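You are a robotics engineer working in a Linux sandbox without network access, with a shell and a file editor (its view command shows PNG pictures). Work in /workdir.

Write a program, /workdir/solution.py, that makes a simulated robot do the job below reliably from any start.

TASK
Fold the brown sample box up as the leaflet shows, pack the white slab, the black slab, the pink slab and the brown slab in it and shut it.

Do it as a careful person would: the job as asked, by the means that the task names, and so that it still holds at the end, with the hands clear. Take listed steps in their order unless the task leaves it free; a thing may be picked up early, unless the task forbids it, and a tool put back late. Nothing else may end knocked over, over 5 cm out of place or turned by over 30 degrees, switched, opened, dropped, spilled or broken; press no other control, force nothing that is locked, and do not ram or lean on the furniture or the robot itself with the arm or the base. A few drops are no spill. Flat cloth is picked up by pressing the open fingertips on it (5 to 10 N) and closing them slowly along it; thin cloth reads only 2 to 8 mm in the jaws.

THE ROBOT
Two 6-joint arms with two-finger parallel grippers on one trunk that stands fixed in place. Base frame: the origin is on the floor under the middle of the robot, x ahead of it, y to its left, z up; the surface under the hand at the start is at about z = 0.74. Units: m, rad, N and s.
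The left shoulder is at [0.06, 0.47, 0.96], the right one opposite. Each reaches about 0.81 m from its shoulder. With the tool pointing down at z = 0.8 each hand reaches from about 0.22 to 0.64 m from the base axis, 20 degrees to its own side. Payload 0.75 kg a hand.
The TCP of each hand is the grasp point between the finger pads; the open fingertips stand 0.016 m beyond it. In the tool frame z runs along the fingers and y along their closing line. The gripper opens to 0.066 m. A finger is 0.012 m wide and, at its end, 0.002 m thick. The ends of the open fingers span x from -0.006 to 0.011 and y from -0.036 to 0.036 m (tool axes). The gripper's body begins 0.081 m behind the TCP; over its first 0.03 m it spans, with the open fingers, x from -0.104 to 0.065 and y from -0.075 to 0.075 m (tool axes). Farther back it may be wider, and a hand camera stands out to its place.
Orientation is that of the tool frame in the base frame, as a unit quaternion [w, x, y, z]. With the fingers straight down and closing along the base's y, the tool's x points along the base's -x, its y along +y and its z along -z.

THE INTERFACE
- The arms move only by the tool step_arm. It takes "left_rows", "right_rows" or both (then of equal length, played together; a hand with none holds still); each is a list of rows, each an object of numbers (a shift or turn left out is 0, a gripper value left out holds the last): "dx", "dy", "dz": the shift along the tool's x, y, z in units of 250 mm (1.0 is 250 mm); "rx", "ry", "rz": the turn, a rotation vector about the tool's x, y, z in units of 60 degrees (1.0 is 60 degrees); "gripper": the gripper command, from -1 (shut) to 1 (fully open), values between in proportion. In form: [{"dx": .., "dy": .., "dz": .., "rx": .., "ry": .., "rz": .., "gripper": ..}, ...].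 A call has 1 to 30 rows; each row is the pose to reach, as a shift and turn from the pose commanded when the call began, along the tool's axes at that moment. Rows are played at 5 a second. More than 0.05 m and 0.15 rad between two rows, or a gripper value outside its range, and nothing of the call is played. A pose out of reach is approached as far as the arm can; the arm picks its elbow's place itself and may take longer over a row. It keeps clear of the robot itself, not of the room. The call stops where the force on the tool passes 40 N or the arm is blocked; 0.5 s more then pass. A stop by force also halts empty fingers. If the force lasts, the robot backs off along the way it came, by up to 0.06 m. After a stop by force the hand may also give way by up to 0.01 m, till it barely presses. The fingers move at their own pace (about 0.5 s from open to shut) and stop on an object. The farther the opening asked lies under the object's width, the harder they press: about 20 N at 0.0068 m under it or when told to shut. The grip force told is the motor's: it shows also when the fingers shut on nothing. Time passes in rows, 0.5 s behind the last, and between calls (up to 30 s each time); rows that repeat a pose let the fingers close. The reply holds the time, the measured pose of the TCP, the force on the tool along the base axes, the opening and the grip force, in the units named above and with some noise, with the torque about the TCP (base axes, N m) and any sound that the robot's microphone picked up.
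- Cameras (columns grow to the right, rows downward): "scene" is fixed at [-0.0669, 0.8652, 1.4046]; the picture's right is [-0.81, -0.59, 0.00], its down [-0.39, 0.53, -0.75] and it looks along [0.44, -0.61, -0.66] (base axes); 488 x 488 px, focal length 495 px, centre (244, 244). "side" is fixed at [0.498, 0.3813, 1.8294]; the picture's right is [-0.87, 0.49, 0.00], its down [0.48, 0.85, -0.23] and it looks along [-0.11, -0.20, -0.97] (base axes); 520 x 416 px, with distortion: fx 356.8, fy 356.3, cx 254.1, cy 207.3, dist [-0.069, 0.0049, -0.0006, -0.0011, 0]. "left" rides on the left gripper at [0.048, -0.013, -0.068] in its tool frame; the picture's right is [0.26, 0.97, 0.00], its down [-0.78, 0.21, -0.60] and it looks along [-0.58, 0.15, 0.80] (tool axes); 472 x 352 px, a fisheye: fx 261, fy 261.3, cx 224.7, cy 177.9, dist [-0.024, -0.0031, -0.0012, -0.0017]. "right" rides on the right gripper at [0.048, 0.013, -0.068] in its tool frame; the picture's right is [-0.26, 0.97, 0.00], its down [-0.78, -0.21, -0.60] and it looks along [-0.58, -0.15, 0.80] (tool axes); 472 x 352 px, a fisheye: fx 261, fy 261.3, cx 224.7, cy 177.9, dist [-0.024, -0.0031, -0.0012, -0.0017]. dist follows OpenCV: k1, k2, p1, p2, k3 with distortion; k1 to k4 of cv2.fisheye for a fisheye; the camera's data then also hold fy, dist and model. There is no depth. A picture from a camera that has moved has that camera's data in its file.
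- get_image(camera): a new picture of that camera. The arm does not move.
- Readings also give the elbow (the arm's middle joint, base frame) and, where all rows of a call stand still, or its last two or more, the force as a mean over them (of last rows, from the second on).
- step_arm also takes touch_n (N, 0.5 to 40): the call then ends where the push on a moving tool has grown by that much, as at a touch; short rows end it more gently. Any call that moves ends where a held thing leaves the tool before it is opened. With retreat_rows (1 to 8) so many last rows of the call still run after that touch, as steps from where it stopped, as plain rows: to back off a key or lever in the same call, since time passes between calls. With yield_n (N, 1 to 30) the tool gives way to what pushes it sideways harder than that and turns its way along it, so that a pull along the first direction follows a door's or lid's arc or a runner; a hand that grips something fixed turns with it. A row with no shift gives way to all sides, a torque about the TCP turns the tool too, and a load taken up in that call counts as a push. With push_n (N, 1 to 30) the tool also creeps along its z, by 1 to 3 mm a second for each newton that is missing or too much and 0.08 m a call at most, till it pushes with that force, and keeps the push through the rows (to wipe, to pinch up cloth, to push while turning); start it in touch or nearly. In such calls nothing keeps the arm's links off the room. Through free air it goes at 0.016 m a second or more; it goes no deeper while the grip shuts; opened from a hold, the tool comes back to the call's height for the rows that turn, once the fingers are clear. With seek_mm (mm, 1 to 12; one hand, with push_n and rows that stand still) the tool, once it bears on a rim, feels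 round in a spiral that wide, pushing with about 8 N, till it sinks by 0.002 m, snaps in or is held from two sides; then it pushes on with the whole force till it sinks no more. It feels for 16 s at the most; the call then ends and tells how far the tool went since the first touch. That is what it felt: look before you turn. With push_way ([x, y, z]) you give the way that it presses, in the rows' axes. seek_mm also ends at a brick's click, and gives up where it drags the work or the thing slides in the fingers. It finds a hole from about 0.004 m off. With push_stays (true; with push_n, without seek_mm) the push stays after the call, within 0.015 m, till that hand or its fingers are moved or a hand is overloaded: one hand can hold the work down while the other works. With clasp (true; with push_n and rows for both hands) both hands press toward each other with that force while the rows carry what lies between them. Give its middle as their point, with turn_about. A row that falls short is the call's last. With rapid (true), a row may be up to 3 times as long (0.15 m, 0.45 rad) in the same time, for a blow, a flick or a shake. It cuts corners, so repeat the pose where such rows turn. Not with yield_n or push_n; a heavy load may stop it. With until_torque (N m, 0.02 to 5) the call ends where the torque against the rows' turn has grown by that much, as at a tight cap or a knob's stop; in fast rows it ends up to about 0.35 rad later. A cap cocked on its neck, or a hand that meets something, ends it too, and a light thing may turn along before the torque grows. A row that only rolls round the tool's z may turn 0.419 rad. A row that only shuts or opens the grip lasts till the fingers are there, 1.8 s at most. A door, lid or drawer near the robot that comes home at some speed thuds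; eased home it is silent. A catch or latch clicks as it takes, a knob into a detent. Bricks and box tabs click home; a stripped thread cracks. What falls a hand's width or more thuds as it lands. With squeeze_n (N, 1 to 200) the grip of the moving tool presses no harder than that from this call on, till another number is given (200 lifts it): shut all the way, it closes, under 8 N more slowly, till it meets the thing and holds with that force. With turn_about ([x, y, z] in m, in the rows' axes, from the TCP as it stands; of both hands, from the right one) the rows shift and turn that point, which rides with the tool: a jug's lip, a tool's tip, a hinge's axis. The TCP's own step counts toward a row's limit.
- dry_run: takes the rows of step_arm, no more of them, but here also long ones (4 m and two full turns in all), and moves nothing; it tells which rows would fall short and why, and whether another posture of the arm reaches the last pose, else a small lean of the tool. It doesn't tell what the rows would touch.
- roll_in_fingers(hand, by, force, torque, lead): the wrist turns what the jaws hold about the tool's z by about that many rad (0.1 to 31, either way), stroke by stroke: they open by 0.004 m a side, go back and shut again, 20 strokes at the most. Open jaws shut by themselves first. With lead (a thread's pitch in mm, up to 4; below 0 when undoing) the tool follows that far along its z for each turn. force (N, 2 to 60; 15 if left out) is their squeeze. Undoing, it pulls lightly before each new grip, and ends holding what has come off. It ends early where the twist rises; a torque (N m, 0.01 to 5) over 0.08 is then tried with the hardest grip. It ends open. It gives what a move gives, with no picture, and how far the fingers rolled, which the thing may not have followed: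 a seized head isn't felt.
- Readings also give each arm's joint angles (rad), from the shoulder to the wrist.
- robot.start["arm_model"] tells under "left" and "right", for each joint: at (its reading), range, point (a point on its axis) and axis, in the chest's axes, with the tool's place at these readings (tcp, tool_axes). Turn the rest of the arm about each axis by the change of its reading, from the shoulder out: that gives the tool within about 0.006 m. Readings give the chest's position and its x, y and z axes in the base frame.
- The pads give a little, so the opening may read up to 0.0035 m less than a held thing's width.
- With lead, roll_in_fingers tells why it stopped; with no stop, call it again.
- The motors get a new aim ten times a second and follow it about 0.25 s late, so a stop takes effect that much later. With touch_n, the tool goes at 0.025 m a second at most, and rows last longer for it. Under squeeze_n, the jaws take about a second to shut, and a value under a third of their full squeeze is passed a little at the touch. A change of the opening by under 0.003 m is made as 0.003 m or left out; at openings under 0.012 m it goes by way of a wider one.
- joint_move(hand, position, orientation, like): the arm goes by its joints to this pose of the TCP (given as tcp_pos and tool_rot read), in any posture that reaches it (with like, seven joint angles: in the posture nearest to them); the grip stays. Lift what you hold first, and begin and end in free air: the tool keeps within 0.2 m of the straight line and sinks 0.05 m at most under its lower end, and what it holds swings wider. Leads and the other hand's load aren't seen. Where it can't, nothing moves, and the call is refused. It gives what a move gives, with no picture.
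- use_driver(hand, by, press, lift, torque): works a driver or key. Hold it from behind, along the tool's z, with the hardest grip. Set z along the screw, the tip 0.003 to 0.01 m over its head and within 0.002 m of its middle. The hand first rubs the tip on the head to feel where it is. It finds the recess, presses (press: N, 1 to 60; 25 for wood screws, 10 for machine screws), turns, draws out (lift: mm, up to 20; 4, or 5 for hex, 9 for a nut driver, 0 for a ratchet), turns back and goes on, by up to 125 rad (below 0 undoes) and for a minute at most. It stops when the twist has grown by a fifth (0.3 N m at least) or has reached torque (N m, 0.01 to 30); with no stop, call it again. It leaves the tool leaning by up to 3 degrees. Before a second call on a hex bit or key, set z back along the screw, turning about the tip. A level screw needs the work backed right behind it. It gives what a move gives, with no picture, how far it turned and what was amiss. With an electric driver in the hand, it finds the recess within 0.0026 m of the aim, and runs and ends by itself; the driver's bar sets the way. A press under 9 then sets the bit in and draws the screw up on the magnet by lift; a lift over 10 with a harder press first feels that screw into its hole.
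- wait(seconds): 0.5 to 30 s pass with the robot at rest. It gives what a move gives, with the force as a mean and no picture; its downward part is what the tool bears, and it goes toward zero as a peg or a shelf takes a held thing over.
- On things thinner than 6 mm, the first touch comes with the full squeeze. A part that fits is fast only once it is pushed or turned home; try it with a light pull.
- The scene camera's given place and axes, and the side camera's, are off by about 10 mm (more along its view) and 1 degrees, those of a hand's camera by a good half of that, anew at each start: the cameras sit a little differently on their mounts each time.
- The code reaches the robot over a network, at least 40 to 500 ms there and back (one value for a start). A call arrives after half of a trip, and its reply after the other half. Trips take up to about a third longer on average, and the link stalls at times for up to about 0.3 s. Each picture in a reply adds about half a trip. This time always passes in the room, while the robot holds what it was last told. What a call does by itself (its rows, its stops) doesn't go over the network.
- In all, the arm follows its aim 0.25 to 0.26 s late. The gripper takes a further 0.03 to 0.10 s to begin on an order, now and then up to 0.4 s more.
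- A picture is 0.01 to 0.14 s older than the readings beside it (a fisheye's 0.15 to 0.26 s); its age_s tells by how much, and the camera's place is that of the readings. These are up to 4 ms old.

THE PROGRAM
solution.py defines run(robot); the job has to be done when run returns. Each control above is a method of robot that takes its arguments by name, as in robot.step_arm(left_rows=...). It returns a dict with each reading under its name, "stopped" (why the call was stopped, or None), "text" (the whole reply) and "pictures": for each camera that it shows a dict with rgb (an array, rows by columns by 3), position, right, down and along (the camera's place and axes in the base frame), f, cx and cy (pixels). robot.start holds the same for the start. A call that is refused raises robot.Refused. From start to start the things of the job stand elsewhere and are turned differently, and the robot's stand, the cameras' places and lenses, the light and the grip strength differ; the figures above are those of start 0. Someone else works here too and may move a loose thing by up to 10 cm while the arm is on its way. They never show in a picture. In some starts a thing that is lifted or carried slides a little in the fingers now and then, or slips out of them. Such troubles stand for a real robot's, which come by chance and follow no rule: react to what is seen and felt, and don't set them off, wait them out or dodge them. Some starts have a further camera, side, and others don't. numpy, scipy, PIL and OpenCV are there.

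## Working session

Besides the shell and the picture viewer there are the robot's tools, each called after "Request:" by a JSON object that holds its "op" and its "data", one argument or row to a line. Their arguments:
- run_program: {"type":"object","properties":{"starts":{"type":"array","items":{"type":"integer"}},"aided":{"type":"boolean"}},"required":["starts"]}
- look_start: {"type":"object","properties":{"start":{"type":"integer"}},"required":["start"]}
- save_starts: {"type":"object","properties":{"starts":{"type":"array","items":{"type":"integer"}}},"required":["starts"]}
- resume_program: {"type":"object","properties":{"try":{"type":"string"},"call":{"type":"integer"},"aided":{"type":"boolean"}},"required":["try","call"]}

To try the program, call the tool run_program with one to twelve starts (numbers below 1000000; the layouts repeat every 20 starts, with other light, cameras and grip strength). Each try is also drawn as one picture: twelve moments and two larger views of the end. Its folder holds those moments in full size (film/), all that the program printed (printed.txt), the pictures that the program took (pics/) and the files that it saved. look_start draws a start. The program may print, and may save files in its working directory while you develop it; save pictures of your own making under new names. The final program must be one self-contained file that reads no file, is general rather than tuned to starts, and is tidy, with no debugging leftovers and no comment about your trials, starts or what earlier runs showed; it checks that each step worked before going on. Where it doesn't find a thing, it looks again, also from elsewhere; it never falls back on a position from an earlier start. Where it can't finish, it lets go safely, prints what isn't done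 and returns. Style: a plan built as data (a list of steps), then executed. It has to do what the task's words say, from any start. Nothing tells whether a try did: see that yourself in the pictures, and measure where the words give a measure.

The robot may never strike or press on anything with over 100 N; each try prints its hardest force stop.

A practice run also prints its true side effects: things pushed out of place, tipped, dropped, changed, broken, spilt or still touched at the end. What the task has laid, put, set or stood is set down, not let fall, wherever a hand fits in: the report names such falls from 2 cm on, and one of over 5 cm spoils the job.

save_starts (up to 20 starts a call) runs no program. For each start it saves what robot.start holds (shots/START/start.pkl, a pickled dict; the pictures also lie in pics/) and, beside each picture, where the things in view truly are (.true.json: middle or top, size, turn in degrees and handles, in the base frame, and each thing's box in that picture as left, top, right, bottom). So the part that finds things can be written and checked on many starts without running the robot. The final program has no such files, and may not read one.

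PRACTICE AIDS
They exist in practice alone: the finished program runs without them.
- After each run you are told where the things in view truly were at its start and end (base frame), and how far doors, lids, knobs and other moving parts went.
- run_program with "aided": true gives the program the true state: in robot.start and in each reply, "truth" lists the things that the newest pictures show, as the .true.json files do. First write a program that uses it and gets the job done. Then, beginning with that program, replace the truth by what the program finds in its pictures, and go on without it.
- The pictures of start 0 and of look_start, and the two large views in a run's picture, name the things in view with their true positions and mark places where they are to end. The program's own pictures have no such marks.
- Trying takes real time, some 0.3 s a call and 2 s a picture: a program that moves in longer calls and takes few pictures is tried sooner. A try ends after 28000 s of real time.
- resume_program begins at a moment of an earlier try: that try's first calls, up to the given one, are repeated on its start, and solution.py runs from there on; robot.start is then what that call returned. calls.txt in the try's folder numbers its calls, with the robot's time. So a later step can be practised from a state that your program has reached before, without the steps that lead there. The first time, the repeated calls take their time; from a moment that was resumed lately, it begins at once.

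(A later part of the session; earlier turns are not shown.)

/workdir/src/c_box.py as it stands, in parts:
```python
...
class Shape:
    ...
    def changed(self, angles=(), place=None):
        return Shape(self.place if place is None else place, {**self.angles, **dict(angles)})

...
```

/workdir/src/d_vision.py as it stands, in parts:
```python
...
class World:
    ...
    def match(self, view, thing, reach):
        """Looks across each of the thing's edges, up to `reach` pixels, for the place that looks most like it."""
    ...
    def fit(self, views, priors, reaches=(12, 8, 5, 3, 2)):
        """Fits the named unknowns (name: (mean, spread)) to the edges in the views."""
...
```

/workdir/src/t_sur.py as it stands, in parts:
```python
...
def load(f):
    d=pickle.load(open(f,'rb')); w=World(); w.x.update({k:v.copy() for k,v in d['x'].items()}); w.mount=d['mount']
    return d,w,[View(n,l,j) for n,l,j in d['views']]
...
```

```bash
cd /workdir/src; cat f_scripts.py
```

```text
# ---------------------------------------------------------------- scripts: the moves of each step
# A script takes the box as it stands, s (1 or -1: which way round the tool is), and the place to leave the box at.
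# It returns its moves and the box as it should be afterwards.

CARD_HELD, EAR_HELD, WALL_HELD, SLAB_HELD = (0.0008, 0.006), (0.035, 0.05), (0.005, 0.016), (0.044, 0.054)
SIDE_PLACE = {-1: (0.412, 0.33, 0.0), 1: (0.37, 0.33, 0.0)}
EAR_PLACE = {-1: (0.43, 0.34, 0.0), 1: (0.37, 0.33, 0.0)}
FRONT_PLACE = (0.36, 0.35, -0.05)
LID_PLACE = {-1: (0.425, 0.23, 0.0), 1: (0.385, 0.23, 0.0)}
RELAY = (0.287, 0.075)


def named(panel, sx):
    return panel + ("+" if sx > 0 else "-")


def sprung(angle):
    """What is left of a fold when the card has sprung back."""
    return 0.55 * (angle - 11)


def tool(z, y):
    return np.array([np.cross(y, z), y, z]).T


def at(tip, R, gap, finger=0, press=0.0):
    """The pose that puts the tip of a finger (1 or -1), or the middle between the tips (0), at a point."""
    return Pose(tip - R @ np.array([TIP_X, finger * gap / 2, TIP]), R, gap, press)


def before(pose, distance):
    return pose._replace(p=pose.p - pose.R[:, 2] * distance, press=0.0)


def raised(pose, height):
    return pose._replace(p=pose.p + EZ * height)


def arc(pose, crease, start, end, press=0.0):
    point, axis = crease
    turns = [turn(axis, a) for a in np.linspace(start, end, math.ceil(abs(end - start) / 5 + 1e-6) + 1)[1:]]
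    return [Pose(point + M @ (pose.p - point), M @ pose.R, pose.gap, press) for M in turns]


def on_panel(box, s, name, spot, way):
    """The shut jaws on a panel's faces; the tips' spot and the fingers' way are given in the flat blank."""
    R = box.frames[name][0]
    return at(box.on(name, spot), tool(R @ unit(flat(way)), s * R[:, 2]), 0.0)


def pinch(pose, gap, distance, holds=CARD_HELD):
    opened = pose._replace(gap=gap)
    return [Move([before(opened, distance), opened], step=0.01), Move([pose] * 3, holds=holds)]


def held(path, holds=CARD_HELD):
    return Move(path, holds=holds)


def carried(pose, box, place):
    M = Rz(place[2] - box.place[2])
    return pose._replace(p=flat(place) + M @ (pose.p - flat(box.place)), R=M @ pose.R, press=0.0)


def release(pose, gap, distance):
    opened = pose._replace(gap=gap, press=0.0)
    return Move([opened, opened, before(opened, distance)])


def leave_at(place, box, moves, gap, distance=0.04):
    """The moves, then the box slid to its place and let go."""
    there = carried(moves[-1].path[-1], box, place)
    return moves + [Move([there], step=0.012, turn=0.05, holds=moves[-1].holds), release(there, gap, distance)]


def lift_side(box, s, place, sx):
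    """Takes a back ear between the slit and its outer edge, and rolls the side up off the table."""
    side, gap = named("side", sx), 0.054
    seat = at(box.point(sx * (0.0932 + gap / 2), 0.122), tool(-EZ, s * box.way(sx, 0)), gap)
    roll = arc(seat._replace(gap=0.0), box.crease(side), 0, 50)
    roll = [raised(pose, 0.006 * (i + 1) / len(roll)) for i, pose in enumerate(roll)]
    loose = roll[-1]._replace(p=roll[-1].p + roll[-1].R[:, 1] * s * 0.003)
    return [Move([seat, seat._replace(press=6)], step=0.004),
            Move([seat._replace(gap=0.0, press=6)] * 2, squeeze=15, holds=EAR_HELD),
            Move(roll, squeeze=15, holds=EAR_HELD),
            release(loose, 0.05, 0.04)], box.changed({side: sprung(52)})


def scoop(box, s, name, width, slope, depth, lean=0, slack=0.006):
    """The moves that close the jaws round a slanting panel's edge, so that it rises to the slope of the fingers."""
    hinge, axis = box.crease(name)
    out = box.frames[PANELS[name][0]][0] @ flat(PANELS[name][2])
    up = turn(axis, slope) @ out
    under = np.cross(up, axis)
    R = turn(under, lean) @ tool(-up, s * under)

    def closing(angle, slack=0.0):
        edge, slant = hinge + turn(axis, angle) @ out * width, math.radians(slope - angle)
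        deep = min(depth, (edge[2] - TABLE - 0.005) / up[2])
        gap = min(OPEN, deep * abs(math.tan(slant)) + CARD / math.cos(slant) + 2 * slack)
        return at(edge - up * deep + under * (slack + CARD / 2 * math.cos(slant)), R, gap, s)

    now = min(box.angles[name], slope)
    start, path = closing(now, slack), [closing(angle) for angle in np.linspace(now, slope, 6)]
    return [Move([before(start, depth + 0.015), start], step=0.01),
            Move(path + [path[-1]._replace(gap=0.0)] * 2, step=0.008, holds=CARD_HELD)]


def fold_side(box, s, place, sx, lean):
    """Stands the lifted side up between the jaws, brings the box to its place and overfolds the side."""
    side, upright, moved = named("side", sx), 85, box.changed(place=SIDE_PLACE[sx])
    moves = scoop(box, s, side, 0.0503, upright, 0.022, lean)
    grip, crease = carried(moves[-1].path[-1], box, moved.place), moved.crease(side)
    moves += [Move([grip], step=0.012, turn=0.05, holds=CARD_HELD), held(arc(grip, crease, 0, 143 - upright, 3)),
              held(arc(grip, crease, 143 - upright, 73 - upright))]
    return leave_at(place, moved, moves, 0.03), box.changed({side: sprung(140)}, place)


def fold_ear(box, s, place, sx, sy):
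    ear = named("back ear" if sy > 0 else "front ear", sx)
    grip, crease, now = on_panel(box, s, ear, (sx * 0.125, sy * 0.138), (-sx, 0)), box.crease(ear), box.angles[ear]
    moves = pinch(grip, 0.025, 0.03) + [held(arc(grip, crease, 0, 163 - now)),
                                        held(arc(grip, crease, 163 - now, 90 - now))]
    return leave_at(place, box, moves, 0.02), box.changed({ear: sprung(163)}, place)


def lift_front(box, s, place, sx):
    """Tips the box forward over the front crease by a front ear, so that the table lifts the front wall."""
    ear, crease = named("front ear", sx), box.crease("front")
    grip = on_panel(box, s, ear, (sx * 0.110, -0.122), box.frames[ear][0].T @ -EZ)
    moves = pinch(grip, 0.025, 0.04) + [held(arc(grip, crease, 0, -55, 5)), held(arc(grip, crease, -55, 0))]
    return leave_at(place, box, moves, 0.02), box.changed({"front": sprung(53)}, place)


def raise_front(box, s, place):
    """Takes the lifted front wall from its free end and folds it up against the ears."""
    slope, crease = 42, box.crease("front")
    moves = scoop(box, s, "front", 0.107, slope, 0.064)
    grip = moves[-1].path[-1]
    moves += [held(arc(grip, crease, 0, 97 - slope, 2)), held(arc(grip, crease, 97 - slope, 46 - slope))]
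    return leave_at(place, box, moves, 0.02, 0.07), box.changed({"front": 44}, place)


def on_inner_wall(box, s, angles, along, lean, gap, finger=0, press=0.0):
    """The tips, or one tip, `along` the inner wall with front wall, wall top and inner wall at these angles."""
    shape = box.changed(zip(("front", "rim", "inner"), angles))
    R = shape.frames["inner"][0]
    tip = shape.on("inner", (0, PANELS["inner"][1][1] - along)) - R[:, 2] * abs(finger) * CARD / 2
    return at(tip, turn(box.way(-1, 0), lean) @ tool(-EZ, s * box.way(0, -1)), gap, s * finger, press)


def curled(box, s, start, end, along, press=0.0):
    return [on_inner_wall(box, s, angles, along, sum(angles) - 90, 0.0, 0, press)
            for angles in np.linspace(start, end, 9)[1:]]


def front_angles(box):
    return [box.angles[name] for name in ("front", "rim", "inner")]


def fold_rim(box, s, place):
    """Grips across the inner wall's crease, so that only the wall top's crease can bend, and curls it over."""
    along, now = -0.0045, front_angles(box)
    grip = on_inner_wall(box, s, now, along, sum(now) - 90, 0.0)
    keys = [now, (65, 30, 0), (70, 92, 0), (48, 46, 2)]
    moves = pinch(grip, 0.02, 0.065) + [held(curled(box, s, a, b, along, press))
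                                        for a, b, press in zip(keys, keys[1:], (6, 6, 0))]
    return moves + [release(moves[-1].path[-1], 0.02, 0.065)], box.changed({"front": 46, "rim": 37, "inner": 0})


def fold_inner_wall(box, s, place):
    """Curls the wall over the ears, changes from the outer finger to the inner one while holding it down,
    and squeezes the inner wall against the front wall, lifting its tabs over the floor."""
    now, near, far = front_angles(box), 0.020, 0.033
    on_wall = partial(on_inner_wall, box, s)

    def astride(height, lean, gap, press=0.0):
        R = turn(box.way(-1, 0), lean) @ tool(-EZ, s * box.way(0, -1))
        return at(box.point(0, -0.098, height), R, gap, s, press)

    def squeezing(*poses):
        return Move([pose._replace(gap=0.0) for pose in poses], step=0.003, turn=0.04)

    grip = on_wall(now, near, sum(now) - 90, 0.0)
    return pinch(grip, 0.024, 0.045) + [
        held(curled(box, s, now, (85, 68, 10), near)),
        Move([on_wall((85, 72, 9), near, 70, 0.014, 1, 4)] * 2),
        Move([on_wall((88, 79, 10), near, 35, 0.030, 1, 6), on_wall((90, 86, 11), near, -15, 0.036, 1, 8)],
             in_step=True),
        Move([on_wall((90, 86, 11), near, -15, 0.013, 1, 8)], step=0.0018, in_step=True),
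        Move([on_wall((90, 86, 11), near, 7, 0.013, 1, 8), on_wall((90, 87, 13), far, 20, 0.013, -1, 7)]),
        Move([on_wall((90, 87, 13), far, 20, 0.058, -1, 7)], step=0.0018, in_step=True),
        Move([on_wall((90, 88, 28), far, 3, 0.050, -1, 8), on_wall((90, 88, 36), far, 0, 0.042, -1, 8),
              on_wall((90, 88, 52), far, 0, 0.032, -1, 8)], step=0.003, in_step=True),
        Move([astride(0.028, 0, 0.028), astride(0.016, 0, 0.026)], step=0.003, turn=0.04),
        squeezing(astride(0.016, 0, 0.022), astride(0.017, -6, 0.02), astride(0.017, -9, 0.014)),
        squeezing(astride(0.016, 0, 0.010, 5), astride(0.016, 8, 0.010, 8)),
        squeezing(astride(0.018, 0, 0.010))._replace(holds=WALL_HELD),
        release(astride(0.018, 0, 0.010), 0.04, 0.05),
    ], box.changed({"front": 90, "rim": 76, "inner": 103, "side+": 89, "side-": 89, "front ear+": 90, "front ear-": 90})


def press_rim(box, s, place):
    """Presses the wall top with both fingertips till the tabs click into their slots."""
    pose = at(box.point(0, -0.0925, 0.055), tool(-EZ, s * box.way(1, 0)), OPEN)
    return [Move([before(pose, 0.02), pose], step=0.01),
            Move([pose._replace(press=10)] * 2), Move([pose._replace(press=18)] * 2),
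            Move([pose, before(pose, 0.03)])], box.changed({"rim": 90, "inner": 90})


def raise_back(box, s, place):
    """Tips the box backward over the back crease by its front wall, with the crease just off the table."""
    grip, crease = at(box.point(0, -0.093, 0.018), tool(-EZ, s * box.way(0, -1)), 0.0), box.crease("back")
    tipping = [raised(pose, 0.004) for pose in arc(grip, crease, 0, -90)]
    stages = [tipping[:9], tipping[8:11], tipping[10:13], tipping[12:], tipping[::-1] + [grip]]
    moves = pinch(grip, 0.035, 0.05, WALL_HELD) + [held(stage + stage[-1:], WALL_HELD) for stage in stages]
    return leave_at(place, box, moves, 0.04, 0.05), box.changed({"back": 23}, place)


def raise_wing(box, s, place, sx):
    wing = named("wing", sx)
    grip = on_panel(box, s, wing, (sx * 0.110, 0.290), (-sx * 0.05, -1))
    crease, now = box.crease(wing), box.angles[wing]
    moves = pinch(grip, 0.035, 0.04) + [held(arc(grip, crease, 0, 95 - now)),
                                        held(arc(grip, crease, 95 - now, 46 - now))]
    return leave_at(place, box, moves, 0.025), box.changed({wing: 44}, place)


def overfold(box, s, place, sx):
    """Lays the lid on the table and folds a wing as far as the jaws can. Then the jaws open and the hand rises
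    upright, while the outer fingertip presses the wing flat."""
    wing, depth = named("wing", sx), 0.014
    slope = max(78, box.angles[wing])

    def pose(lift, angle, hand, gap=0.0, press=0.0):
        shape = box.changed({"back": box.angles["back"] * lift, "lid": box.angles["lid"] * lift, wing: angle})
        R = shape.frames[wing][0]
        tip = shape.on(wing, (sx * (0.130 - depth), 0.24)) - R[:, 2] * bool(gap) * CARD / 2
        R = turn(shape.crease(wing)[1], hand - angle) @ tool(-sx * R[:, 0], -s * R[:, 2])
        return at(tip, R, gap, s * bool(gap), press)

    moves = scoop(box, s, wing, 0.0432, slope, depth, slack=0.011) + [
        held([pose(1 - k, angle, angle) for k, angle in np.linspace((0, slope), (1, 90), 7)[1:]]),
        held([pose(0, angle, angle, 0.0, 3) for angle in np.linspace(90, 145, 12)[1:]]),
        Move([pose(0, 158, 141, 0.012, 9)], step=0.004, in_step=True),
        Move([pose(0, 163, 115, 0.018, 9)], step=0.004, in_step=True),
        Move([pose(0, 170, 92, 0.028, 9)], step=0.004, in_step=True),
        Move([pose(0, 180, 92, 0.028, 10)] * 2, step=0.004),
        Move([pose(0, angle, 92, 0.028, press) for angle, press in ((165, 6), (145, 4), (125, 2), (105, 1))], step=0.006),
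        held([pose(0, 92, 92)] * 3),
        held([pose(k, 92, 92) for k in np.linspace(0, 1, 6)[1:]])]
    return leave_at(place, box, moves, 0.03), box.changed({wing: 91}, place)


def raise_flap(box, s, place):
    """Folds the flap no farther than square: its spring is what will keep the lid shut."""
    slope, crease = 30, box.crease("flap")
    moves = scoop(box, s, "flap", 0.0432, slope, 0.02, slack=0.012)
    grip = moves[-1].path[-1]
    moves += [held(arc(grip, crease, 0, 102 - slope)), held(arc(grip, crease, 102 - slope, 58 - slope))]
    return leave_at(place, box, moves, 0.03), box.changed({"flap": 52}, place)


def shut_lid(box, s, place):
    """The rear finger pushes the lid over, the front finger tucks the flap in, and the lid is pressed home."""
    side, (back, lid, flap) = box.way(1, 0), (box.angles[name] for name in ("back", "lid", "flap"))

    def pushing(back, lid, lean=0, gap=OPEN, press=0.0, behind=0.0):
        corner = box.changed({"back": back, "lid": lid}).crease("flap")[0]
        tip = corner + turn(side, max(90, back + lid)) @ box.way(0, -0.020, -CARD / 2 - behind)
        return at(tip, turn(side, lean) @ tool(-EZ, s * box.way(0, 1)), gap, s, press)

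    def tucking(lid, flap, down):
        span = turn(side, 88 + lid) @ (box.way(0, 0.020, CARD / 2) + turn(side, flap) @ box.way(0, down, -CARD / 2))
        return pushing(88, lid, math.degrees(math.atan2(-span[2], span @ box.way(0, -1))), np.linalg.norm(span))

    start, home = pushing(back, lid, behind=0.012), pushing(88, 92, 0, 0.05)
    return [Move([before(start, 0.07), start], step=0.015),
            Move([pushing(angle, lid) for angle in np.linspace(back, 88, 10)], step=0.015),
            Move([pushing(88, angle) for angle in np.linspace(lid, 72, 12)], step=0.015),
            Move([tucking(72, flap - 10, 0.031)], step=0.005),
            Move([tucking(72, flap, 0.031), tucking(72, 75, 0.031)], step=0.003, turn=0.04, in_step=True),
            Move([tucking(73, 102, 0.031)], step=0.003, turn=0.04, in_step=True),
            Move([tucking(78, 102, 0.028)], step=0.003, turn=0.04, in_step=True),
            Move([tucking(82, 99, 0.021)], step=0.003, in_step=True),
            Move([pushing(88, 84, 20, 0.04), pushing(88, 86, 0, 0.05)], step=0.004, in_step=True),
            Move([home._replace(press=6), home._replace(press=10), home._replace(press=10)], step=0.004),
            Move([home, raised(home, 0.02)], step=0.005),
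            Move([raised(home, 0.23)._replace(gap=OPEN)])], box.changed({"back": 86, "lid": 94, "flap": 86})


def across_slab(place, s, lean, roll):
    """The shut jaws across a slab's short side, leaning about its short and its long axis."""
    short, long, _ = Rz(place[2]).T
    R = turn(short, lean) @ turn(long, roll) @ tool(-EZ, s * short)
    return at(flat(place, place[3] + 0.0105 + abs(roll) / 3000) + R[:, 2] * 0.005, R, 0.0)


def move_slab(place, goal, clear, s, lean=0, roll=0):
    """Takes a slab from its place, carries it with its foot at the height `clear`, and sets it down at the goal."""
    grip, down = across_slab(place, s, lean, roll), across_slab(goal, s, lean, roll)
    return pinch(grip, OPEN, 0.065, SLAB_HELD) + [
        Move([raised(grip, clear - place[3])], step=0.012, holds=SLAB_HELD),
        Move([raised(down, clear - goal[3])], step=0.02, holds=SLAB_HELD),
        Move([raised(down, 0.008), down._replace(press=2), down._replace(press=2)], step=0.008, holds=SLAB_HELD),
        release(down, 0.06, 0.065)]
```

```bash
cd /workdir/src; cat g_work.py; echo ------; cat dev.py x_run.py x_seq.py b.py mk.sh body_close.txt t_sur.py lib.py
```

```text
# ---------------------------------------------------------------- carrying scripts out

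DOWN = np.diag([-1.0, 1.0, -1.0])
LOW_THINGS = 0.775
PARKED = Pose(np.array([0.33, -0.28, 1.0]), DOWN, OPEN)
LEANS = [(lean * a, roll * b) for roll in (0, 7, 12) for lean in (10, 20, 31) for a in (1, -1) for b in (1, -1)[:1 + roll]]


class Worker:
    """Takes the hands to where scripts begin, and plays the scripts."""

    def __init__(self, robot):
        self.world = World()
        self.body = Body(robot, self.world)
        self.arms = self.body.arms

    def picture(self, camera):
        picture = self.body.robot.get_image(camera=camera)["pictures"][camera]
        return View(camera, picture, *((self.arms[camera].q, self.arms[camera].gap) if camera in HANDS else ()))

    def clearance(self, pose, box_points):
        """How far the gripper is above everything that stands on the table."""
        points = hull(pose)
        near = np.linalg.norm(points[:, None, :2] - box_points[:, :2], axis=2) < 0.07
        return min(np.min(points[:, 2] - np.where(near, box_points[:, 2], LOW_THINGS).max(1).clip(LOW_THINGS)),
                   0.1 - 50 * max(cramped(pose), on_platform(pose)))

    def route(self, hand, q):
        """The lowest poses over the hand and over the posture q that a straight way in the joints joins freely."""
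        arm, box_points = self.arms[hand], carry(self.world.frames(), MARK)[::2]
        ends = []
        for start in (arm.last.q, q):
            poses, qs = [arm.pose_at(start, arm.last.gap)], [start]
            for _ in range(14):
                pose = raised(poses[-1], 0.02)
                while not arm.postures(pose):
                    pose = pose._replace(p=pose.p + 0.005 * unit(SHOULDER[hand] - pose.p + HAND * pose.R[:, 2]))
                poses.append(pose)
            lowest = next((i for i, pose in enumerate(poses) if self.clearance(pose, box_points) > 0.02), 14)
            ends.append([(pose, arm.follow(poses[:i + 1], start)[-1]) for i, pose in enumerate(poses) if i >= lowest])
        ways = []
        for (i, (up, qa)), (j, (over, qb)) in product(*(list(enumerate(end))[::2] for end in ends)):
            if leeway(np.array([qa, qb])) > 0.02:
                free = min(self.clearance(arm.pose_at(between_q, OPEN), box_points)
                           for between_q in np.linspace(qa, qb, 13))
                ways.append((max(0, 0.02 - free) * 1000 + i + j, up, qb))
                if ways[-1][0] == 0:
                    break
        if not ways:
            raise Failed("the %s hand has no way there" % hand)
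        return min(ways, key=lambda way: way[0])[1:]

    def reach(self, hand, pose, q):
        """Up, across and down to the pose, in the posture q."""
        arm = self.arms[hand]
        up, across = self.route(hand, q)
        if np.linalg.norm(up.p - arm.aim.p) > 0.005:
            self.body.play(hand, Move([up]))
        arm.fix = (np.eye(3), NONE)
        self.body.travel(hand, across)
        self.body.play(hand, Move([arm.aim._replace(gap=pose.gap), pose, pose]))
        arm.trim()

    def choose(self, hand, scripts, easy=0.0):
        """Of several ways to do a thing (each a list of moves), the one that suits the arm, and its first posture."""
        cost, index, q = self.arms[hand].easiest(scripts, easy)
        if cost > 8:
            raise Failed("the %s hand has no room to work there" % hand)
        return index, q

    def go(self, hand, poses):
        """Goes to the first of the poses that suits the arm."""
        for pose in poses:
            cost, _, q = self.arms[hand].easiest([[Move([pose])]])
            if cost < 2:
                return self.reach(hand, pose, q)
        raise Failed("the %s hand has no room to look from there" % hand)

    def let_go(self, hand):
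        arm = self.arms[hand]
        self.body.play(hand, release(arm.aim, min(OPEN, max(arm.gap + 0.01, 0.02)), 0.04))

    def play(self, hand, moves):
        try:
            for move in moves:
                self.body.play(hand, move)
        except Failed:
            self.let_go(hand)
            raise

    def creep_to(self, pose, q):
        """Comes to just above the pose so that no joint turns back, and none slips, on the rest of the way."""
        arm = self.arms["left"]
        self.reach("left", raised(pose, 0.04), arm.follow([raised(pose, h) for h in (0.02, 0.04)], q)[-1])
        way = arm.solve(raised(pose, 0.009), q) - q
        way = np.where(way < 0, -1, 1) * np.maximum(np.abs(way), [0.006, 0.006, 0.006, 0.004, 0.006, 0.004])
        for multiples, gain in (((3, 2), 0.8), ((1, 1), 1.0)):
            self.body.play("left", Move([arm.pose_at(q + way * k, pose.gap) for k in multiples]))
            arm.trim(gain)
        arm.last = arm.last._replace(q=arm.q.copy())

    def view_of(self, target, heading, height=0.15):
        """A picture of a point, with the fingers straight down and the camera looking along the heading."""
        box_points = carry(self.world.frames(), MARK)[::2]

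        def pose_for(heading):
            for rise in np.arange(0, 0.2, 0.02):
                p = target + Rz(heading) @ np.array([-0.68, 0, 1]) * (height + rise)
                pose = Pose(np.r_[np.clip(p[0], 0.27, 0.52), p[1:]], Rz(heading) @ DOWN, OPEN)
                if self.clearance(pose, box_points) > 0.025:
                    break
            return pose

        self.go("left", [pose_for(heading + change) for change in (0, 0.3, -0.3, 0.6, -0.6)])
        return self.picture("left")

    def calibrate(self):
        """Finds the flat blank, and on it the errors of the left arm and its camera."""
        world, scene = self.world, View("scene", self.body.robot.start["pictures"]["scene"])
        world.search([scene], np.array([0.39, 0.24, 0.1]), 0.2, 0.8, 0.01, 0.06)
        world.fit([scene], {"box": (world.x["box"], [0.05, 0.05, 0.1]), "scene": (0, LENS_SPREAD)}, (6, 4, 3, 2))
        views = []
        for X, Y, Z, heading, lean in ((0, 0, .16, 0, (0, 0)), (0, -.08, .10, -1.2, (.35, 0)),
                                       (-.04, .08, .10, -1.9, (-.3, .2)), (0, .2, .10, -.6, (-.3, -.3)),
                                       (.02, 0, .09, .6, (0, -.4)), (-.06, -.03, .09, -.3, (.2, .3))):
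            p = world.box.point(X, Y, Z)
            self.go("left", [Pose(np.r_[np.clip(p[0], 0.29, 0.46), p[1:]], rot(flat(lean)) @ Rz(heading) @ DOWN, OPEN)])
            views.append(self.picture("left"))
        world.learn_mount(views)
        world.search(views[:3], world.x["box"], 0.05, 0.15, 0.005, 0.03)
        return world.fit(views, {"box": (world.x["box"].copy(), [0.05, 0.05, 0.1]), "left": (0, ARM_SPREAD)},
                         (24, 16, 12, 8, 5, 3, 2))

    def look_closely(self):
        """Fits the box once more from where the hand is, and takes what is left over as the hand's own error."""
        world, view = self.world, self.picture("left")
        agreement = world.fit([view], {"box": (world.x["box"].copy(), (0.003, 0.003, 0.02))}, (8, 5, 3, 2))
        eye, M = world.camera(view, wobble=np.zeros(6))[0], rot(view.wobble[3:])
        self.arms["left"].fix = (M, eye + view.wobble[:3] - M @ eye)
        return agreement

    def fold(self, scripts, place, creep=False):
        """Carries out, with the left hand, the one of the scripts that suits it."""
        scripts = [partial(script, s=s, place=place) for script in scripts for s in (1, -1)]
        index, q = self.choose("left", [script(self.world.box)[0] for script in scripts])
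        first = scripts[index](self.world.box)[0][0].path[0]
        if creep:
            self.creep_to(first, q)
        else:
            self.reach("left", first, q)
        self.at_start(creep)
        moves, after = scripts[index](self.world.box)
        self.play("left", moves)
        self.world.box = after

    def find_slabs(self):
        """Finds the slabs on their board, and on them the errors of the right arm and its camera."""
        world, views = self.world, []
        for x, y, heading in ((0.31, -0.10, 0.9), (0.33, -0.10, 0.0), (0.36, -0.23, -0.2)):
            self.go("right", [Pose(np.array([x, y, 1.0]), Rz(heading) @ DOWN, OPEN)])
            views.append(self.picture("right"))
        world.learn_mount(views)
        for name in SLABS:
            score, world.x[name] = max((world.spot_slab(view, name, (0.47, -0.15), 0.25) for view in views),
                                       key=lambda found: found[0])
        middle = np.median([world.x[name] for name in SLABS], 0)
        for heading, lean in ((0.9, -0.25), (-0.6, -0.1), (0.2, -0.45)):
            R = Rz(heading) @ Ry(lean) @ DOWN
            p = flat(middle, BOARD) - 0.17 * R @ unit([-0.25, 0, 1])
            self.go("right", [Pose(p + k * (np.array([0.35, -0.25, 0.95]) - p), R, OPEN) for k in (0, 0.2, 0.4, 0.6)])
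            views.append(self.picture("right"))
        world.learn_mount(views)
        self.views = views
        return world.fit(views[1:], {"right": (0, ARM_SPREAD), **{name: (world.x[name].copy(), (0.05, 0.05, 0.3, 0.0005))
                                                              for name in SLABS}}, (24, 16, 12, 8, 5, 3, 2))

    def see_slab(self, hand, name):
        """Looks for the slab round the place where it was; returns how far it lies from there."""
        world, view, old = self.world, self.picture(hand), self.world.x[name]
        self.views = [view]
        score, place = world.spot_slab(view, name, old, 0.12, old[3])
        if score < 0.25:
            raise Failed("the %s slab is not to be seen" % name)
        world.x[name] = np.r_[place[:2], old[2] + wrapped(place[2] - old[2], math.pi), old[3]]
        agreement = world.fit([view], {name: (world.x[name].copy(), (0.02, 0.02, 0.2, 0.005))})
        print('   see', name, 'score %.2f q%.2f' % (score, agreement), (world.x[name] - old) * [1000, 1000, 57, 1000])
        return math.dist(old[:2], world.x[name][:2])

    def carry_slab(self, hand, name, goal, clear, leans):
        scripts = [partial(move_slab, goal=goal + (0, 0, half, 0), clear=clear, s=s, lean=lean, roll=roll)
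                   for lean, roll in leans for s in (1, -1) for half in (0, math.pi)]
        index, q = self.choose(hand, (script(self.world.x[name]) for script in scripts), 1.2)
        print('   way', scripts[index].keywords)
        self.reach(hand, scripts[index](self.world.x[name])[0].path[0], q)
        self.see_slab(hand, name)
        self.play(hand, scripts[index](self.world.x[name]))
        self.world.x[name] = goal

    def easier_side(self):
        def effort(sx):
            lifted = self.world.box.changed({named("side", sx): 22})
            lifts = [lift_side(lifted, s, None, sx)[0] for s in (1, -1)]
            folds = [fold_side(lifted, s, SIDE_PLACE[sx], sx, lean)[0] for s in (1, -1) for lean in (0, 15, -15)]
            return self.arms["left"].easiest(lifts)[0] + self.arms["left"].easiest(folds)[0]
        return min((1, -1), key=effort)

    def at_start(self, creep):
        if creep:
            self.look_closely()
------


# ================= development harness (not part of the final program)
import pickle, base64, time, traceback
np.set_printoptions(linewidth=200, suppress=True, precision=1)
TRUE = {'left side': 'side-', 'right side': 'side+', 'left front ear': 'front ear-', 'right front ear': 'front ear+', 'left back ear': 'back ear-', 'right back ear': 'back ear+',
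        'front wall': 'front', 'wall top': 'rim', 'inner wall': 'inner', 'back wall': 'back', 'lid': 'lid', 'lid flap': 'flap', 'left lid wing': 'wing-', 'right lid wing': 'wing+'}
ABBR = {'side-': 'S-', 'side+': 'S+', 'front ear-': 'FE-', 'front ear+': 'FE+', 'back ear-': 'BE-', 'back ear+': 'BE+', 'front': 'F', 'rim': 'R', 'inner': 'I', 'back': 'B', 'lid': 'L', 'flap': 'FL', 'wing-': 'W-', 'wing+': 'W+'}
class Spy:
    def __init__(self, robot):
        self.r, self.n, self.start, self.Refused, self.truth, self.heard = robot, 0, robot.start, robot.Refused, {}, ''
        self.note(robot.start)
    def note(self, r):
        self.truth.update({t['name']: t for t in r.get('truth', [])})
        self.heard += ' '.join(re.findall(r'heard: .*', r.get('text', '')))
    def __getattr__(self, k):
        f = getattr(self.r, k)
        def call(*a, **kw):
            r = f(*a, **kw); self.n += 1; self.note(r); return r
        return call
class Dev(globals().get('Job', Worker)):
    verbose = False
    def __init__(self, robot):
        super().__init__(Spy(robot)); self.spy = self.body.robot; self.saved = []; self.shown = {}; self.gauge = None
        play = self.body.play
        def logged(hand, move):
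            try: play(hand, move)
            finally:
                if self.verbose and self.inside: self.say('  .', hand)
        self.body.play = logged; self.inside = False
        if STATE:
            d = pickle.loads(base64.b64decode(STATE))
            self.spy.n, self.gauge = d['n'], d['gauge']; self.spy.truth = {**d['truth'], **self.spy.truth}
            self.world.x.update(d['x']); self.world.mount = d['mount']
            for k, v in d.get('more', {}).items(): setattr(self, k, v)
            for h, a in self.arms.items(): a.bias, a.fix, a.last = d['arms'][h][0], d['arms'][h][1], Row(*d['arms'][h][2])
    def mark(self, name):
        pickle.dump(dict(n=self.spy.n, gauge=self.gauge, truth=self.spy.truth, x=self.world.x, mount=self.world.mount, more={k: getattr(self, k) for k in getattr(self, 'KEEP', ())},
                         arms={h: (a.bias, a.fix, tuple(a.last)) for h, a in self.arms.items()}), open('mark_%s.pkl' % name, 'wb'))
    def play(self, hand, moves):
        self.inside = True
        try: super().play(hand, moves)
        finally: self.inside = False
    def tplace(self):
        b = self.spy.truth['brown sample box']; return np.array([b['centre'][0], b['centre'][1], math.radians(b['yaw'])])
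    def tangles(self):
        return {n: self.spy.truth['brown sample box ' + k]['now'] for k, n in TRUE.items() if 'brown sample box ' + k in self.spy.truth}
    def tbox(self):
        if 'brown sample box' not in self.spy.truth: return None
        if self.gauge is None: self.gauge = self.tplace(), self.world.x['box'].copy()
        t0, b0 = self.gauge; dq = self.world.x['left'][0]
        return self.world.box.changed(self.tangles(), b0 + (self.tplace() - t0))
    def say(self, tag, hand='left'):
        a = self.arms[hand]; s = ''
        if 'brown sample box' in self.spy.truth:
            b = self.spy.truth['brown sample box']; A = self.tangles()
            s = 'box %d,%d y%d' % (*(np.array(b['centre'][:2]) * 1000).round(), b['yaw']) + (' t%d' % b['tilt'] if b['tilt'] else '')
            s += ''.join(' %s=%.0f' % (ABBR[k], v) for k, v in A.items() if abs(v - self.shown.get(k, 0)) > 2.5)
            self.shown.update({k: v for k, v in A.items() if abs(v - self.shown.get(k, 0)) > 2.5})
        if tag == '  .': tag += ' e%s F%s g%.1f' % (((a.pose_at(a.q, 0).p - a.aim.p) * 1000).round().astype(int), np.round(self.body.reply[hand + '_wrist_force']).astype(int), a.gap * 1000)
        print(tag, '|', s, self.spy.heard); self.spy.heard = ''
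    def keep(self, tag, views):
        t = self.tbox()
        self.saved.append(dict(tag=tag, views=[(v.name, v.lens, v.joints) for v in views], x={k: x.copy() for k, x in self.world.x.items()}, mount=dict(self.world.mount),
                               true=t and (t.place, t.angles), truth=dict(self.spy.truth)))
        pickle.dump(self.saved[-1], open('views_%03d.pkl' % len(self.saved), 'wb'))
exec(SEQ_SRC)
def survey(W, name):
    box = W.world.box
    Y = .2 if name.startswith(('lw', 'flap', 'wing')) else .1 if name == 'back' else -.04 if name in ('pitch', 'front', 'rim', 'inner', 'press') else 0
    views = []
    for h in HEADINGS:
        try: views.append(W.view_of(box.point(0, Y, .02 + (.05 if Y > .15 else 0)), math.radians(h)))
        except Failed as e: print('view', h, e)
    W.keep(name, views)
    t = W.tbox(); W.world.box = t
    q = W.world.fit(views, {'box': (t.place, (.002, .002, .015)), **{k: (W.world.x[k].copy(), .03) for k in CREASES}}, (5, 3, 2))
    W.say('%s q%.2f d%s' % (name, q, (W.world.x['box'] - t.place) * [1000, 1000, 57]))
    W.world.box = t.changed(place=W.world.x['box'])
def standoff(W, creep):
    if creep: W.look_closely()
    else: W.keep('standoff', [W.picture('left')])
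def folding(W, begin=None, end=None):
    W.at_start = partial(standoff, W)
    if not STATE:
        W.go('right', [Pose(np.array([.33, -.33, 1.02]), DOWN, OPEN)])
        print('calib %.2f' % W.calibrate(), W.world.x['left'] * 1000); W.tbox(); W.first = W.easier_side()
    W.KEEP = ('first',); SEQ = sequence(W.first); names = [s[0] for s in SEQ]
    for k in range(names.index(begin) if begin else 0, names.index(end) + 1 if end else len(SEQ)):
        name, place, scripts, done = SEQ[k]
        place = SEQ[min(k + 1, len(SEQ) - 1)][1] or place
        for attempt in range(3):
            if done(W.world.box.angles): break
            W.verbose = name in VERBOSE
            try: W.fold(scripts, place, name.startswith('lift'))
            except Failed as e: print('  FAILED', name, str(e)[-150:])
            survey(W, name)
        else:
            if not done(W.world.box.angles): return False
        W.mark(name)
    return True
def slabtruth(W):
    return ' '.join('%s %d,%d,%d y%d t%d' % (k[:3], *np.round(np.array(t['centre']) * 1000), t['yaw'], t['tilt']) for k in SLABS for t in [W.spy.truth[k + ' slab']])
def packing(W, names=SLABS):
    W.at_start = partial(standoff, W)
    if 'white' not in W.world.x:
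        print('slabs q%.2f' % W.find_slabs(), W.world.x['right'] * 1000); W.keep('slabs', W.views)
        print([np.round((W.world.x[k][:2] - W.spy.truth[k + ' slab']['centre'][:2]) * 1000) for k in SLABS]); W.mark('slabs')
    for name in names:
        W.verbose = name in VERBOSE
        W.view_of(W.world.box.point(0, 0, 0), -1.2)
        W.carry_slab('right', name, np.array([*RELAY, 0, TABLE]), .781, LEANS); W.keep('pick', W.views); W.go('right', [PARKED])
        box = W.world.box
        W.carry_slab('left', name, np.r_[box.point(*SLABS[name].bed)[:2], box.place[2], TABLE + CARD], .805, [(0, 0), (8, 0), (-8, 0)]); W.keep('pack', W.views)
        W.mark(name)
    survey(W, 'packed'); print(slabtruth(W)); W.mark('packed')
P=partial
def over(k,v): return lambda A: A[k]>v
def sequence(first):
  SEQ=[]
  for sx in (first,-first):
    SEQ+=[('lift%+d'%sx,SIDE_PLACE[-1],[P(lift_side,sx=sx)],over(named('side',sx),15)),('side%+d'%sx,SIDE_PLACE[sx],[P(fold_side,sx=sx,lean=y) for y in (0,15,-15)],over(named('side',sx),60))]
  SEQ+=[('ear%+d%+d'%(sx,sy),EAR_PLACE[sx],[P(fold_ear,sx=sx,sy=sy)],over(named('back ear' if sy>0 else 'front ear',sx),70)) for sx,sy in ((-first,-1),(-first,1),(first,-1),(first,1))]
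  SEQ+=[('pitch',FRONT_PLACE,[P(lift_front,sx=x) for x in (-1,1)],over('front',17)),('front',FRONT_PLACE,[raise_front],over('front',33)),('rim',FRONT_PLACE,[fold_rim],over('rim',25)),('inner',FRONT_PLACE,[fold_inner_wall],over('inner',80)),
      ('back',FRONT_PLACE,[raise_back],over('back',15)),('press',LID_PLACE[1],[press_rim],over('rim',84))]
  SEQ+=[('lw%+d'%sx,LID_PLACE[sx],[P(raise_wing,sx=sx)],over(named('wing',sx),33)) for sx in (1,-1)]
  SEQ+=[('flap',LID_PLACE[1],[raise_flap],over('flap',40))]+[('wing%+d'%sx,LID_PLACE[sx],[P(overfold,sx=sx)],over(named('wing',sx),84)) for sx in (-1,1)]
  return SEQ
import sys,glob,base64,pickle,py_compile,os
# usage: b.py exp.py [run mark]   |   b.py final
os.chdir('/workdir/src')
src=''.join(open(f).read() for f in sorted(glob.glob('[a-z]_*.py')) if not f.startswith(('t_','x_')))
if sys.argv[1]!='final':
    state=None
    if len(sys.argv)>2:
        f=sorted(glob.glob('../runs/*%s*/mark_%s.pkl'%(sys.argv[2],sys.argv[3])))[-1]
        raw=open(f,'rb').read(); state=base64.b64encode(raw); print(f.split('/')[2],'call',pickle.loads(raw)['n'])
    src+='\nSTATE = %r\n'%state+open('dev.py').read()+open(sys.argv[1]).read()
open('../solution.py','w').write(src)
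py_compile.compile('../solution.py',doraise=True)
#!/bin/bash
# mk.sh 'python body' [run mark]
cd /workdir/src
{ cat x_seq.py; tail -n +2 x_run.py; echo "$1"; } > x_exp.py
python3 b.py x_exp.py $2 $3
HEADINGS=(-135,-45,45,135); VERBOSE=()
def lidsay(W,tag='',hand='left'):
    W.picture('scene'); T=W.spy.truth; b=T['brown sample box']; l=T['brown sample box lid']; a=W.arms['left']
    Y=lambda p:(Rz(-math.radians(b['yaw']))@(np.array(p)-b['centre']))[1:]*1000
    h,c=Y(l['pivot']),Y(l['centre']); f=T['brown sample box lid flap']
    print('box %d,%d y%d B%.0f L%.0f tot%.0f FL%.0f W%.0f,%.0f'%(b['centre'][0]*1000,b['centre'][1]*1000,b['yaw'],math.degrees(math.atan2(h[1],h[0]-96.5)),l['now'],math.degrees(math.atan2(*(c-h)[::-1])),f['now'],T['brown sample box left lid wing']['now'],T['brown sample box right lid wing']['now']),
          'e%s F%s g%.0f'%(((a.pose_at(a.q, 0).p - a.aim.p) * 1000).round().astype(int), np.round(W.body.reply['left_wrist_force']).astype(int), a.gap * 1000),W.spy.heard); W.spy.heard=''
def closing(W):
    W.at_start=lambda c:None; W.verbose=True; W.say=partial(lidsay,W)
    W.fold([shut_lid],None); W.verbose=False
    for k in range(2):
        W.body.call("wait",seconds=15); W.picture('left'); W.say()
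from lib import *
import glob
from multiprocessing import Pool
ACT={'pitch':{'front':(0,23)},'front':{'front':(20,44)},'rim':{'front':(40,46),'rim':(0,37),'inner':(0,0)},'inner':{'front':(46,90),'rim':(40,76),'inner':(0,103)},'back':{'back':(0,23),'lid':(0,10)},'flap':{'flap':(0,52)},'press':{},'packed':{}}
for m,sx in (('+',1),('-',-1)):
    ACT['lift%+d'%sx]={'side'+m:(0,22)}; ACT['side%+d'%sx]={'side'+m:(22,71)}; ACT['lw%+d'%sx]={'wing'+m:(0,44)}; ACT['wing%+d'%sx]={'wing'+m:(44,91)}
    ACT['ear%+d-1'%sx]={'front ear'+m:(0,83)}; ACT['ear%+d+1'%sx]={'back ear'+m:(0,83)}
def load(f):
    d=pickle.load(open(f,'rb')); w=World(); w.x.update({k:v.copy() for k,v in d['x'].items()}); w.mount=d['mount']
    return d,w,[View(n,l,j) for n,l,j in d['views']]
def one(f):
    d,w,V=load(f)
    if d['tag'] not in ACT or len(V)!=4: return
    rng=np.random.default_rng(0); T=Shape(*d['true']); act=ACT[d['tag']]; out=[]
    for pair in ((0,2),(1,3),(0,1),(2,3)):
        t=time.time(); place=T.place+rng.normal(size=3)*[.005,.005,.03]
        g=[T.changed({k:v[i] for k,v in act.items()},place) for i in (1,0)]
        fit=w.settle([V[i] for i in pair],g,list(act)); b=w.box
        k=max(CREASES,key=lambda k:abs(b.angles[k]-T.angles[k]))
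        out.append('q%.2f %s%+.0f d%.0f'%(fit.share,ABBR[k],b.angles[k]-T.angles[k],1000*np.linalg.norm((b.place-T.place)[:2])))
    return '%s %-8s %s | %s %.1fs'%(f[8:11],d['tag'],[round(T.angles[k]) for k in act],' | '.join(out),time.time()-t)
if __name__=='__main__':
    for r in Pool(2).map(one,sorted(glob.glob('../runs/03[3469]*/views_*.pkl'))):
        if r: print(r)
import glob as _g, pickle, sys
STATE=None
exec(compile(''.join(open(f).read() for f in sorted(_g.glob('/workdir/src/[a-z]_*.py')) if not f.split('/')[-1].startswith(('t_','x_')))+open('/workdir/src/dev.py').read(),'lib','exec'))
class Fake:
    """kinematic stand-in for the robot"""
    class Refused(Exception): pass
    def __init__(s,n=11): s.start=pickle.load(open(f'/workdir/shots/{n}/start.pkl','rb'))
def fake(n=11):
    W=Worker(Fake(n)); W.rows=0
    def play(hand,move):
        a=W.arms[hand]; r=a.rows(move); W.rows+=len(r); a.last=r[-1]; a.q=a.last.q; W.track+=[x.q for x in r]
    def travel(hand,q):
        a=W.arms[hand]; a.last=a.row(a.last,q,a.last.gap,0.); a.q=q
    W.track=[]; W.body.play,W.body.travel=play,travel; W.at_start=lambda c:None
    return W
```

```bash
cd /workdir; df -h . | tail -1; du -sh runs; grep -n -A14 "def drag" dev/*.py | head -50; ls runs/036_start11 | head -30; tail -5 runs/036_start11/calls.txt; cat src/t_all.py
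```

```text
/dev/vda        252G  2.0G   80G   3% /
555M	runs
dev/explib.py:138:    def drag(self, goal, press=4):
dev/explib.py-139-        self.relocate()
dev/explib.py-140-        R = Rz(self.w.x['box'][2]) @ DOWN; F = -EZ * press
dev/explib.py-141-        c = self.P(0, 0.03, CARD)
dev/explib.py-142-        self.above(at(c, R, OPEN), 0.01)
dev/explib.py-143-        self.go([at(c, R, OPEN), at(c, R, OPEN, 0, F)], step=0.005)
dev/explib.py-144-        self.w.x['box'] = np.array(goal, float)
dev/explib.py-145-        self.go([at(self.P(0, .03, CARD), Rz(goal[2]) @ DOWN, OPEN, 0, F)], step=0.012, turn=0.06, tag='drag')
dev/explib.py-146-        self.leave(OPEN)
dev/explib.py-147-def swung(pose, point, axis, angle, **kw):
dev/explib.py-148-    M = rot(axis * angle)
dev/explib.py-149-    return pose._replace(p=point + M @ (pose.p - point), R=M @ pose.R, **kw)
dev/explib.py-150-def arc(pose, point, axis, a0, a1, shift=NONE, **kw):
dev/explib.py-151-    n = max(1, math.ceil(abs(a1 - a0) / 0.09))
dev/explib.py-152-    return [swung(pose, point, axis, a0 + (a1 - a0) * i / n, **kw)._replace() if shift is NONE else
calls.txt
film
film.png
mark_back.pkl
mark_flap.pkl
mark_lw+1.pkl
mark_lw-1.pkl
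mark_press.pkl
mark_wing+1.pkl
mark_wing-1.pkl
pics
printed.txt
solution.py
views_001.pkl
views_002.pkl
views_003.pkl
views_004.pkl
views_005.pkl
views_006.pkl
views_007.pkl
views_008.pkl
views_009.pkl
views_010.pkl
views_011.pkl
views_012.pkl
views_013.pkl
views_014.pkl
views_015.pkl
views_016.pkl
views_017.pkl
539 1068.6 s step_arm
540 1069.1 s get_image
541 1071.7 s joint_move
542 1073.2 s step_arm
543 1073.7 s get_image
# kinematic check of the whole sequence on all layouts with random arm errors and box misplacement
from lib import *
from t_dry import why
import json,glob
from multiprocessing import Pool
exec(open('x_seq.py').read())
def one(n):
    rng=np.random.default_rng(n); out=[]
    b=[t for f in glob.glob(f'../shots/{n%20}/pics/*.true.json') for t in json.load(open(f))['things'] if t['name']=='brown sample box'][0]
    W=fake(n%20); a=W.arms['left']; W.world.x['left']=rng.normal(size=9)*ARM_SPREAD*[.1,.7,.7,1,1,1,.1,.1,.5]
    W.world.box=W.world.box.changed(place=np.array((*b['centre'][:2],np.radians(b['yaw'])))+rng.normal(size=3)*[.008,.008,.02]); SEQ=sequence(W.easier_side())
    for k,(name,_,scripts,_) in enumerate(SEQ):
        place=SEQ[min(k+1,len(SEQ)-1)][1]
        ms=[partial(sc,s=s,place=place)(W.world.box)[0] for sc in scripts for s in (1,-1)]
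        c,i,q=a.easiest(ms); out.append((name,k,c,n,why(a,ms[i],q) if i is not None else 'far'))
        try:
            W.fold(scripts,place,name.startswith('lift'))
            for h in (-135,-45,45,135): W.picture=lambda c:None; W.view_of(W.world.box.point(0,.2 if k>12 else 0,.07 if k>12 else .02),np.radians(h))
        except Failed as e: out.append(('FAIL '+name,k,99,n,str(e))); W.world.box=scripts[0](W.world.box,1,place)[1]
        if k: W.world.box=W.world.box.changed(place=W.world.box.place+rng.normal(size=3)*[.004,.004,.03])
    return out
if __name__=='__main__':
    R=sum(Pool(8).map(one,range(int(sys.argv[1]))),[]); D={}
    for r in R: D.setdefault(r[0]+('*' if r[1]<2 else ''),[]).append(r[2:])
    for k,v in D.items(): v.sort(); print(k,len(v),'med %.1f'%v[len(v)//2][0],'n>4:',sum(x[0]>4 for x in v),v[-1][1:])
```

```bash
cd /workdir/src; cat > t_stand.py <<'EOF'
from lib import *
import glob
from multiprocessing import Pool
from t_sur import load
FS=sorted(glob.glob('../runs/03[3469]*/views_*.pkl'))
def one(i):
    d,w,V=load(FS[i])
    if d['tag']!='standoff' or i+1>=len(FS): return
    tag=pickle.load(open(FS[i+1],'rb'))['tag']; b0=w.box; out=[]
    for sh in ((0,0,0),(.015,0,0),(0,.015,0),(-.03,.02,.05),(.05,-.06,-.1),(0,.09,0)):
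        w.box=b0.changed(place=b0.place+sh); V[0].wobble=np.zeros(6)
        f=w.fit(V,{'box':(w.x['box'].copy(),(.003,.003,.02))},(8,5,3,2))
        seen=sum(w.match(V[0],'box',2).clear)
        out.append('%.2f/%d'%(f.share,seen)+(' d%s'%((w.x['box']-b0.place)*[1000,1000,57]) if not any(sh) else ''))
    return '%s %-8s '%(FS[i][8:11],tag)+' | '.join(out)
if __name__=='__main__':
    for r in Pool(2).map(one,range(len(FS))):
        if r: print(r)
EOF
python3 t_stand.py
```

```text
033 side+1   0.90/92 d[ 0.7 -0.7 -0.3] | 0.38/93 | 0.63/90 | 0.21/75 | 0.31/107 | 0.22/74
033 side-1   0.76/157 d[ 0.5 -0.7 -0.3] | 0.36/156 | 0.66/148 | 0.36/144 | 0.31/216 | 0.12/102
033 side-1   0.75/158 d[ 0.1 -0.9 -0.3] | 0.38/158 | 0.74/150 | 0.35/147 | 0.25/221 | 0.11/104
033 ear-1-1  0.82/159 d[-0.2 -1.7  0. ] | 0.66/163 | 0.31/154 | 0.05/151 | 0.15/150 | 0.15/81
033 ear-1+1  0.81/180 d[-0.5 -0.  -0.5] | 0.52/166 | 0.53/194 | 0.10/195 | 0.19/84 | 0.33/201
033 ear+1-1  0.78/418 d[-0.5  0.5  0.3] | 0.59/440 | 0.53/431 | 0.23/439 | 0.22/306 | 0.30/356
033 ear+1+1  0.68/260 d[-2.   1.2  0. ] | 0.43/249 | 0.49/249 | 0.12/205 | 0.13/252 | 0.58/164
033 front    0.79/135 d[ 0.3  0.4 -0.1] | 0.79/142 | 0.66/140 | 0.23/114 | 0.12/178 | 0.40/131
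033 front    0.89/142 d[-0.7  0.6 -0.2] | 0.88/148 | 0.72/144 | 0.17/91 | 0.14/201 | 0.25/112
033 front    0.93/136 d[ 1.5 -0.1  0.2] | 0.79/147 | 0.69/142 | 0.19/84 | 0.19/155 | 0.34/133
034 pitch    0.78/269 d[ 1.1  0.1 -0.2] | 0.67/270 | 0.47/275 | 0.13/239 | 0.22/221 | 0.23/191
034 front    0.74/287 d[-1.4 -0.5 -0.1] | 0.49/313 | 0.47/297 | 0.35/265 | 0.21/320 | 0.32/261
034 rim      0.83/316 d[-0.  -1.1  1.1] | 0.75/328 | 0.43/307 | 0.35/245 | 0.29/326 | 0.27/264
034 inner    0.92/276 d[-0.3 -0.4  0. ] | 0.86/287 | 0.52/266 | 0.31/187 | 0.20/305 | 0.16/182
034 press    0.91/127 d[-0.5 -2.6 -0. ] | 0.67/129 | 0.46/122 | 0.15/117 | 0.21/91 | 0.07/10
034 press    0.90/124 d[-0.5 -2.   0.1] | 0.68/131 | 0.43/122 | 0.14/114 | 0.25/88 | 0.13/14
034 back     0.83/161 d[-0.9  0.2 -0.7] | 0.62/169 | 0.40/148 | 0.19/114 | 0.12/173 | 0.26/90
036 back     0.85/158 d[-0.8  0.5 -0.6] | 0.59/176 | 0.48/146 | 0.21/112 | 0.12/174 | 0.21/85
036 back     0.79/145 d[-1.4  1.9 -0.4] | 0.52/162 | 0.46/135 | 0.27/118 | 0.11/171 | 0.24/91
036 press    0.93/125 d[-0.8 -2.6 -0.1] | 0.71/127 | 0.43/120 | 0.18/115 | 0.22/92 | 0.07/13
036 lw+1     0.98/318 d[-0.9 -1.3  0.3] | 0.89/302 | 0.83/310 | 0.64/287 | 0.34/101 | 0.48/237
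036 lw-1     0.90/373 d[-3.4  1.2 -0.4] | 0.65/381 | 0.78/371 | 0.50/343 | 0.52/265 | 0.39/317
036 flap     0.90/223 d[-2.9  1.3 -0.4] | 0.86/226 | 0.64/224 | 0.42/216 | 0.28/256 | 0.19/219
036 wing-1   0.87/188 d[ 0.9 -1.   0.2] | 0.53/198 | 0.54/200 | 0.19/171 | 0.22/148 | 0.26/203
036 wing+1   0.76/140 d[0.1 0.3 0. ] | 0.37/134 | 0.61/160 | 0.27/110 | 0.17/119 | 0.17/181
036 wing+1   0.84/92 d[-1. -0.  0.] | 0.61/88 | 0.72/101 | 0.41/124 | 0.45/58 | 0.13/166
039 flap     0.90/225 d[-3.7  1.2 -0.3] | 0.63/237 | 0.62/224 | 0.38/215 | 0.29/271 | 0.19/222
039 wing-1   0.82/82 d[ 1.1 -0.9  0.1] | 0.32/57 | 0.70/84 | 0.16/73 | 0.17/36 | 0.17/139
039 wing-1   0.60/92 d[-0.1 -0.8 -0.8] | 0.45/97 | 0.14/90 | 0.16/77 | 0.22/49 | 0.13/137
039 wing-1   0.68/96 d[ 0.1 -1.5 -0.6] | 0.46/101 | 0.19/99 | 0.17/83 | 0.24/54 | 0.15/136
```

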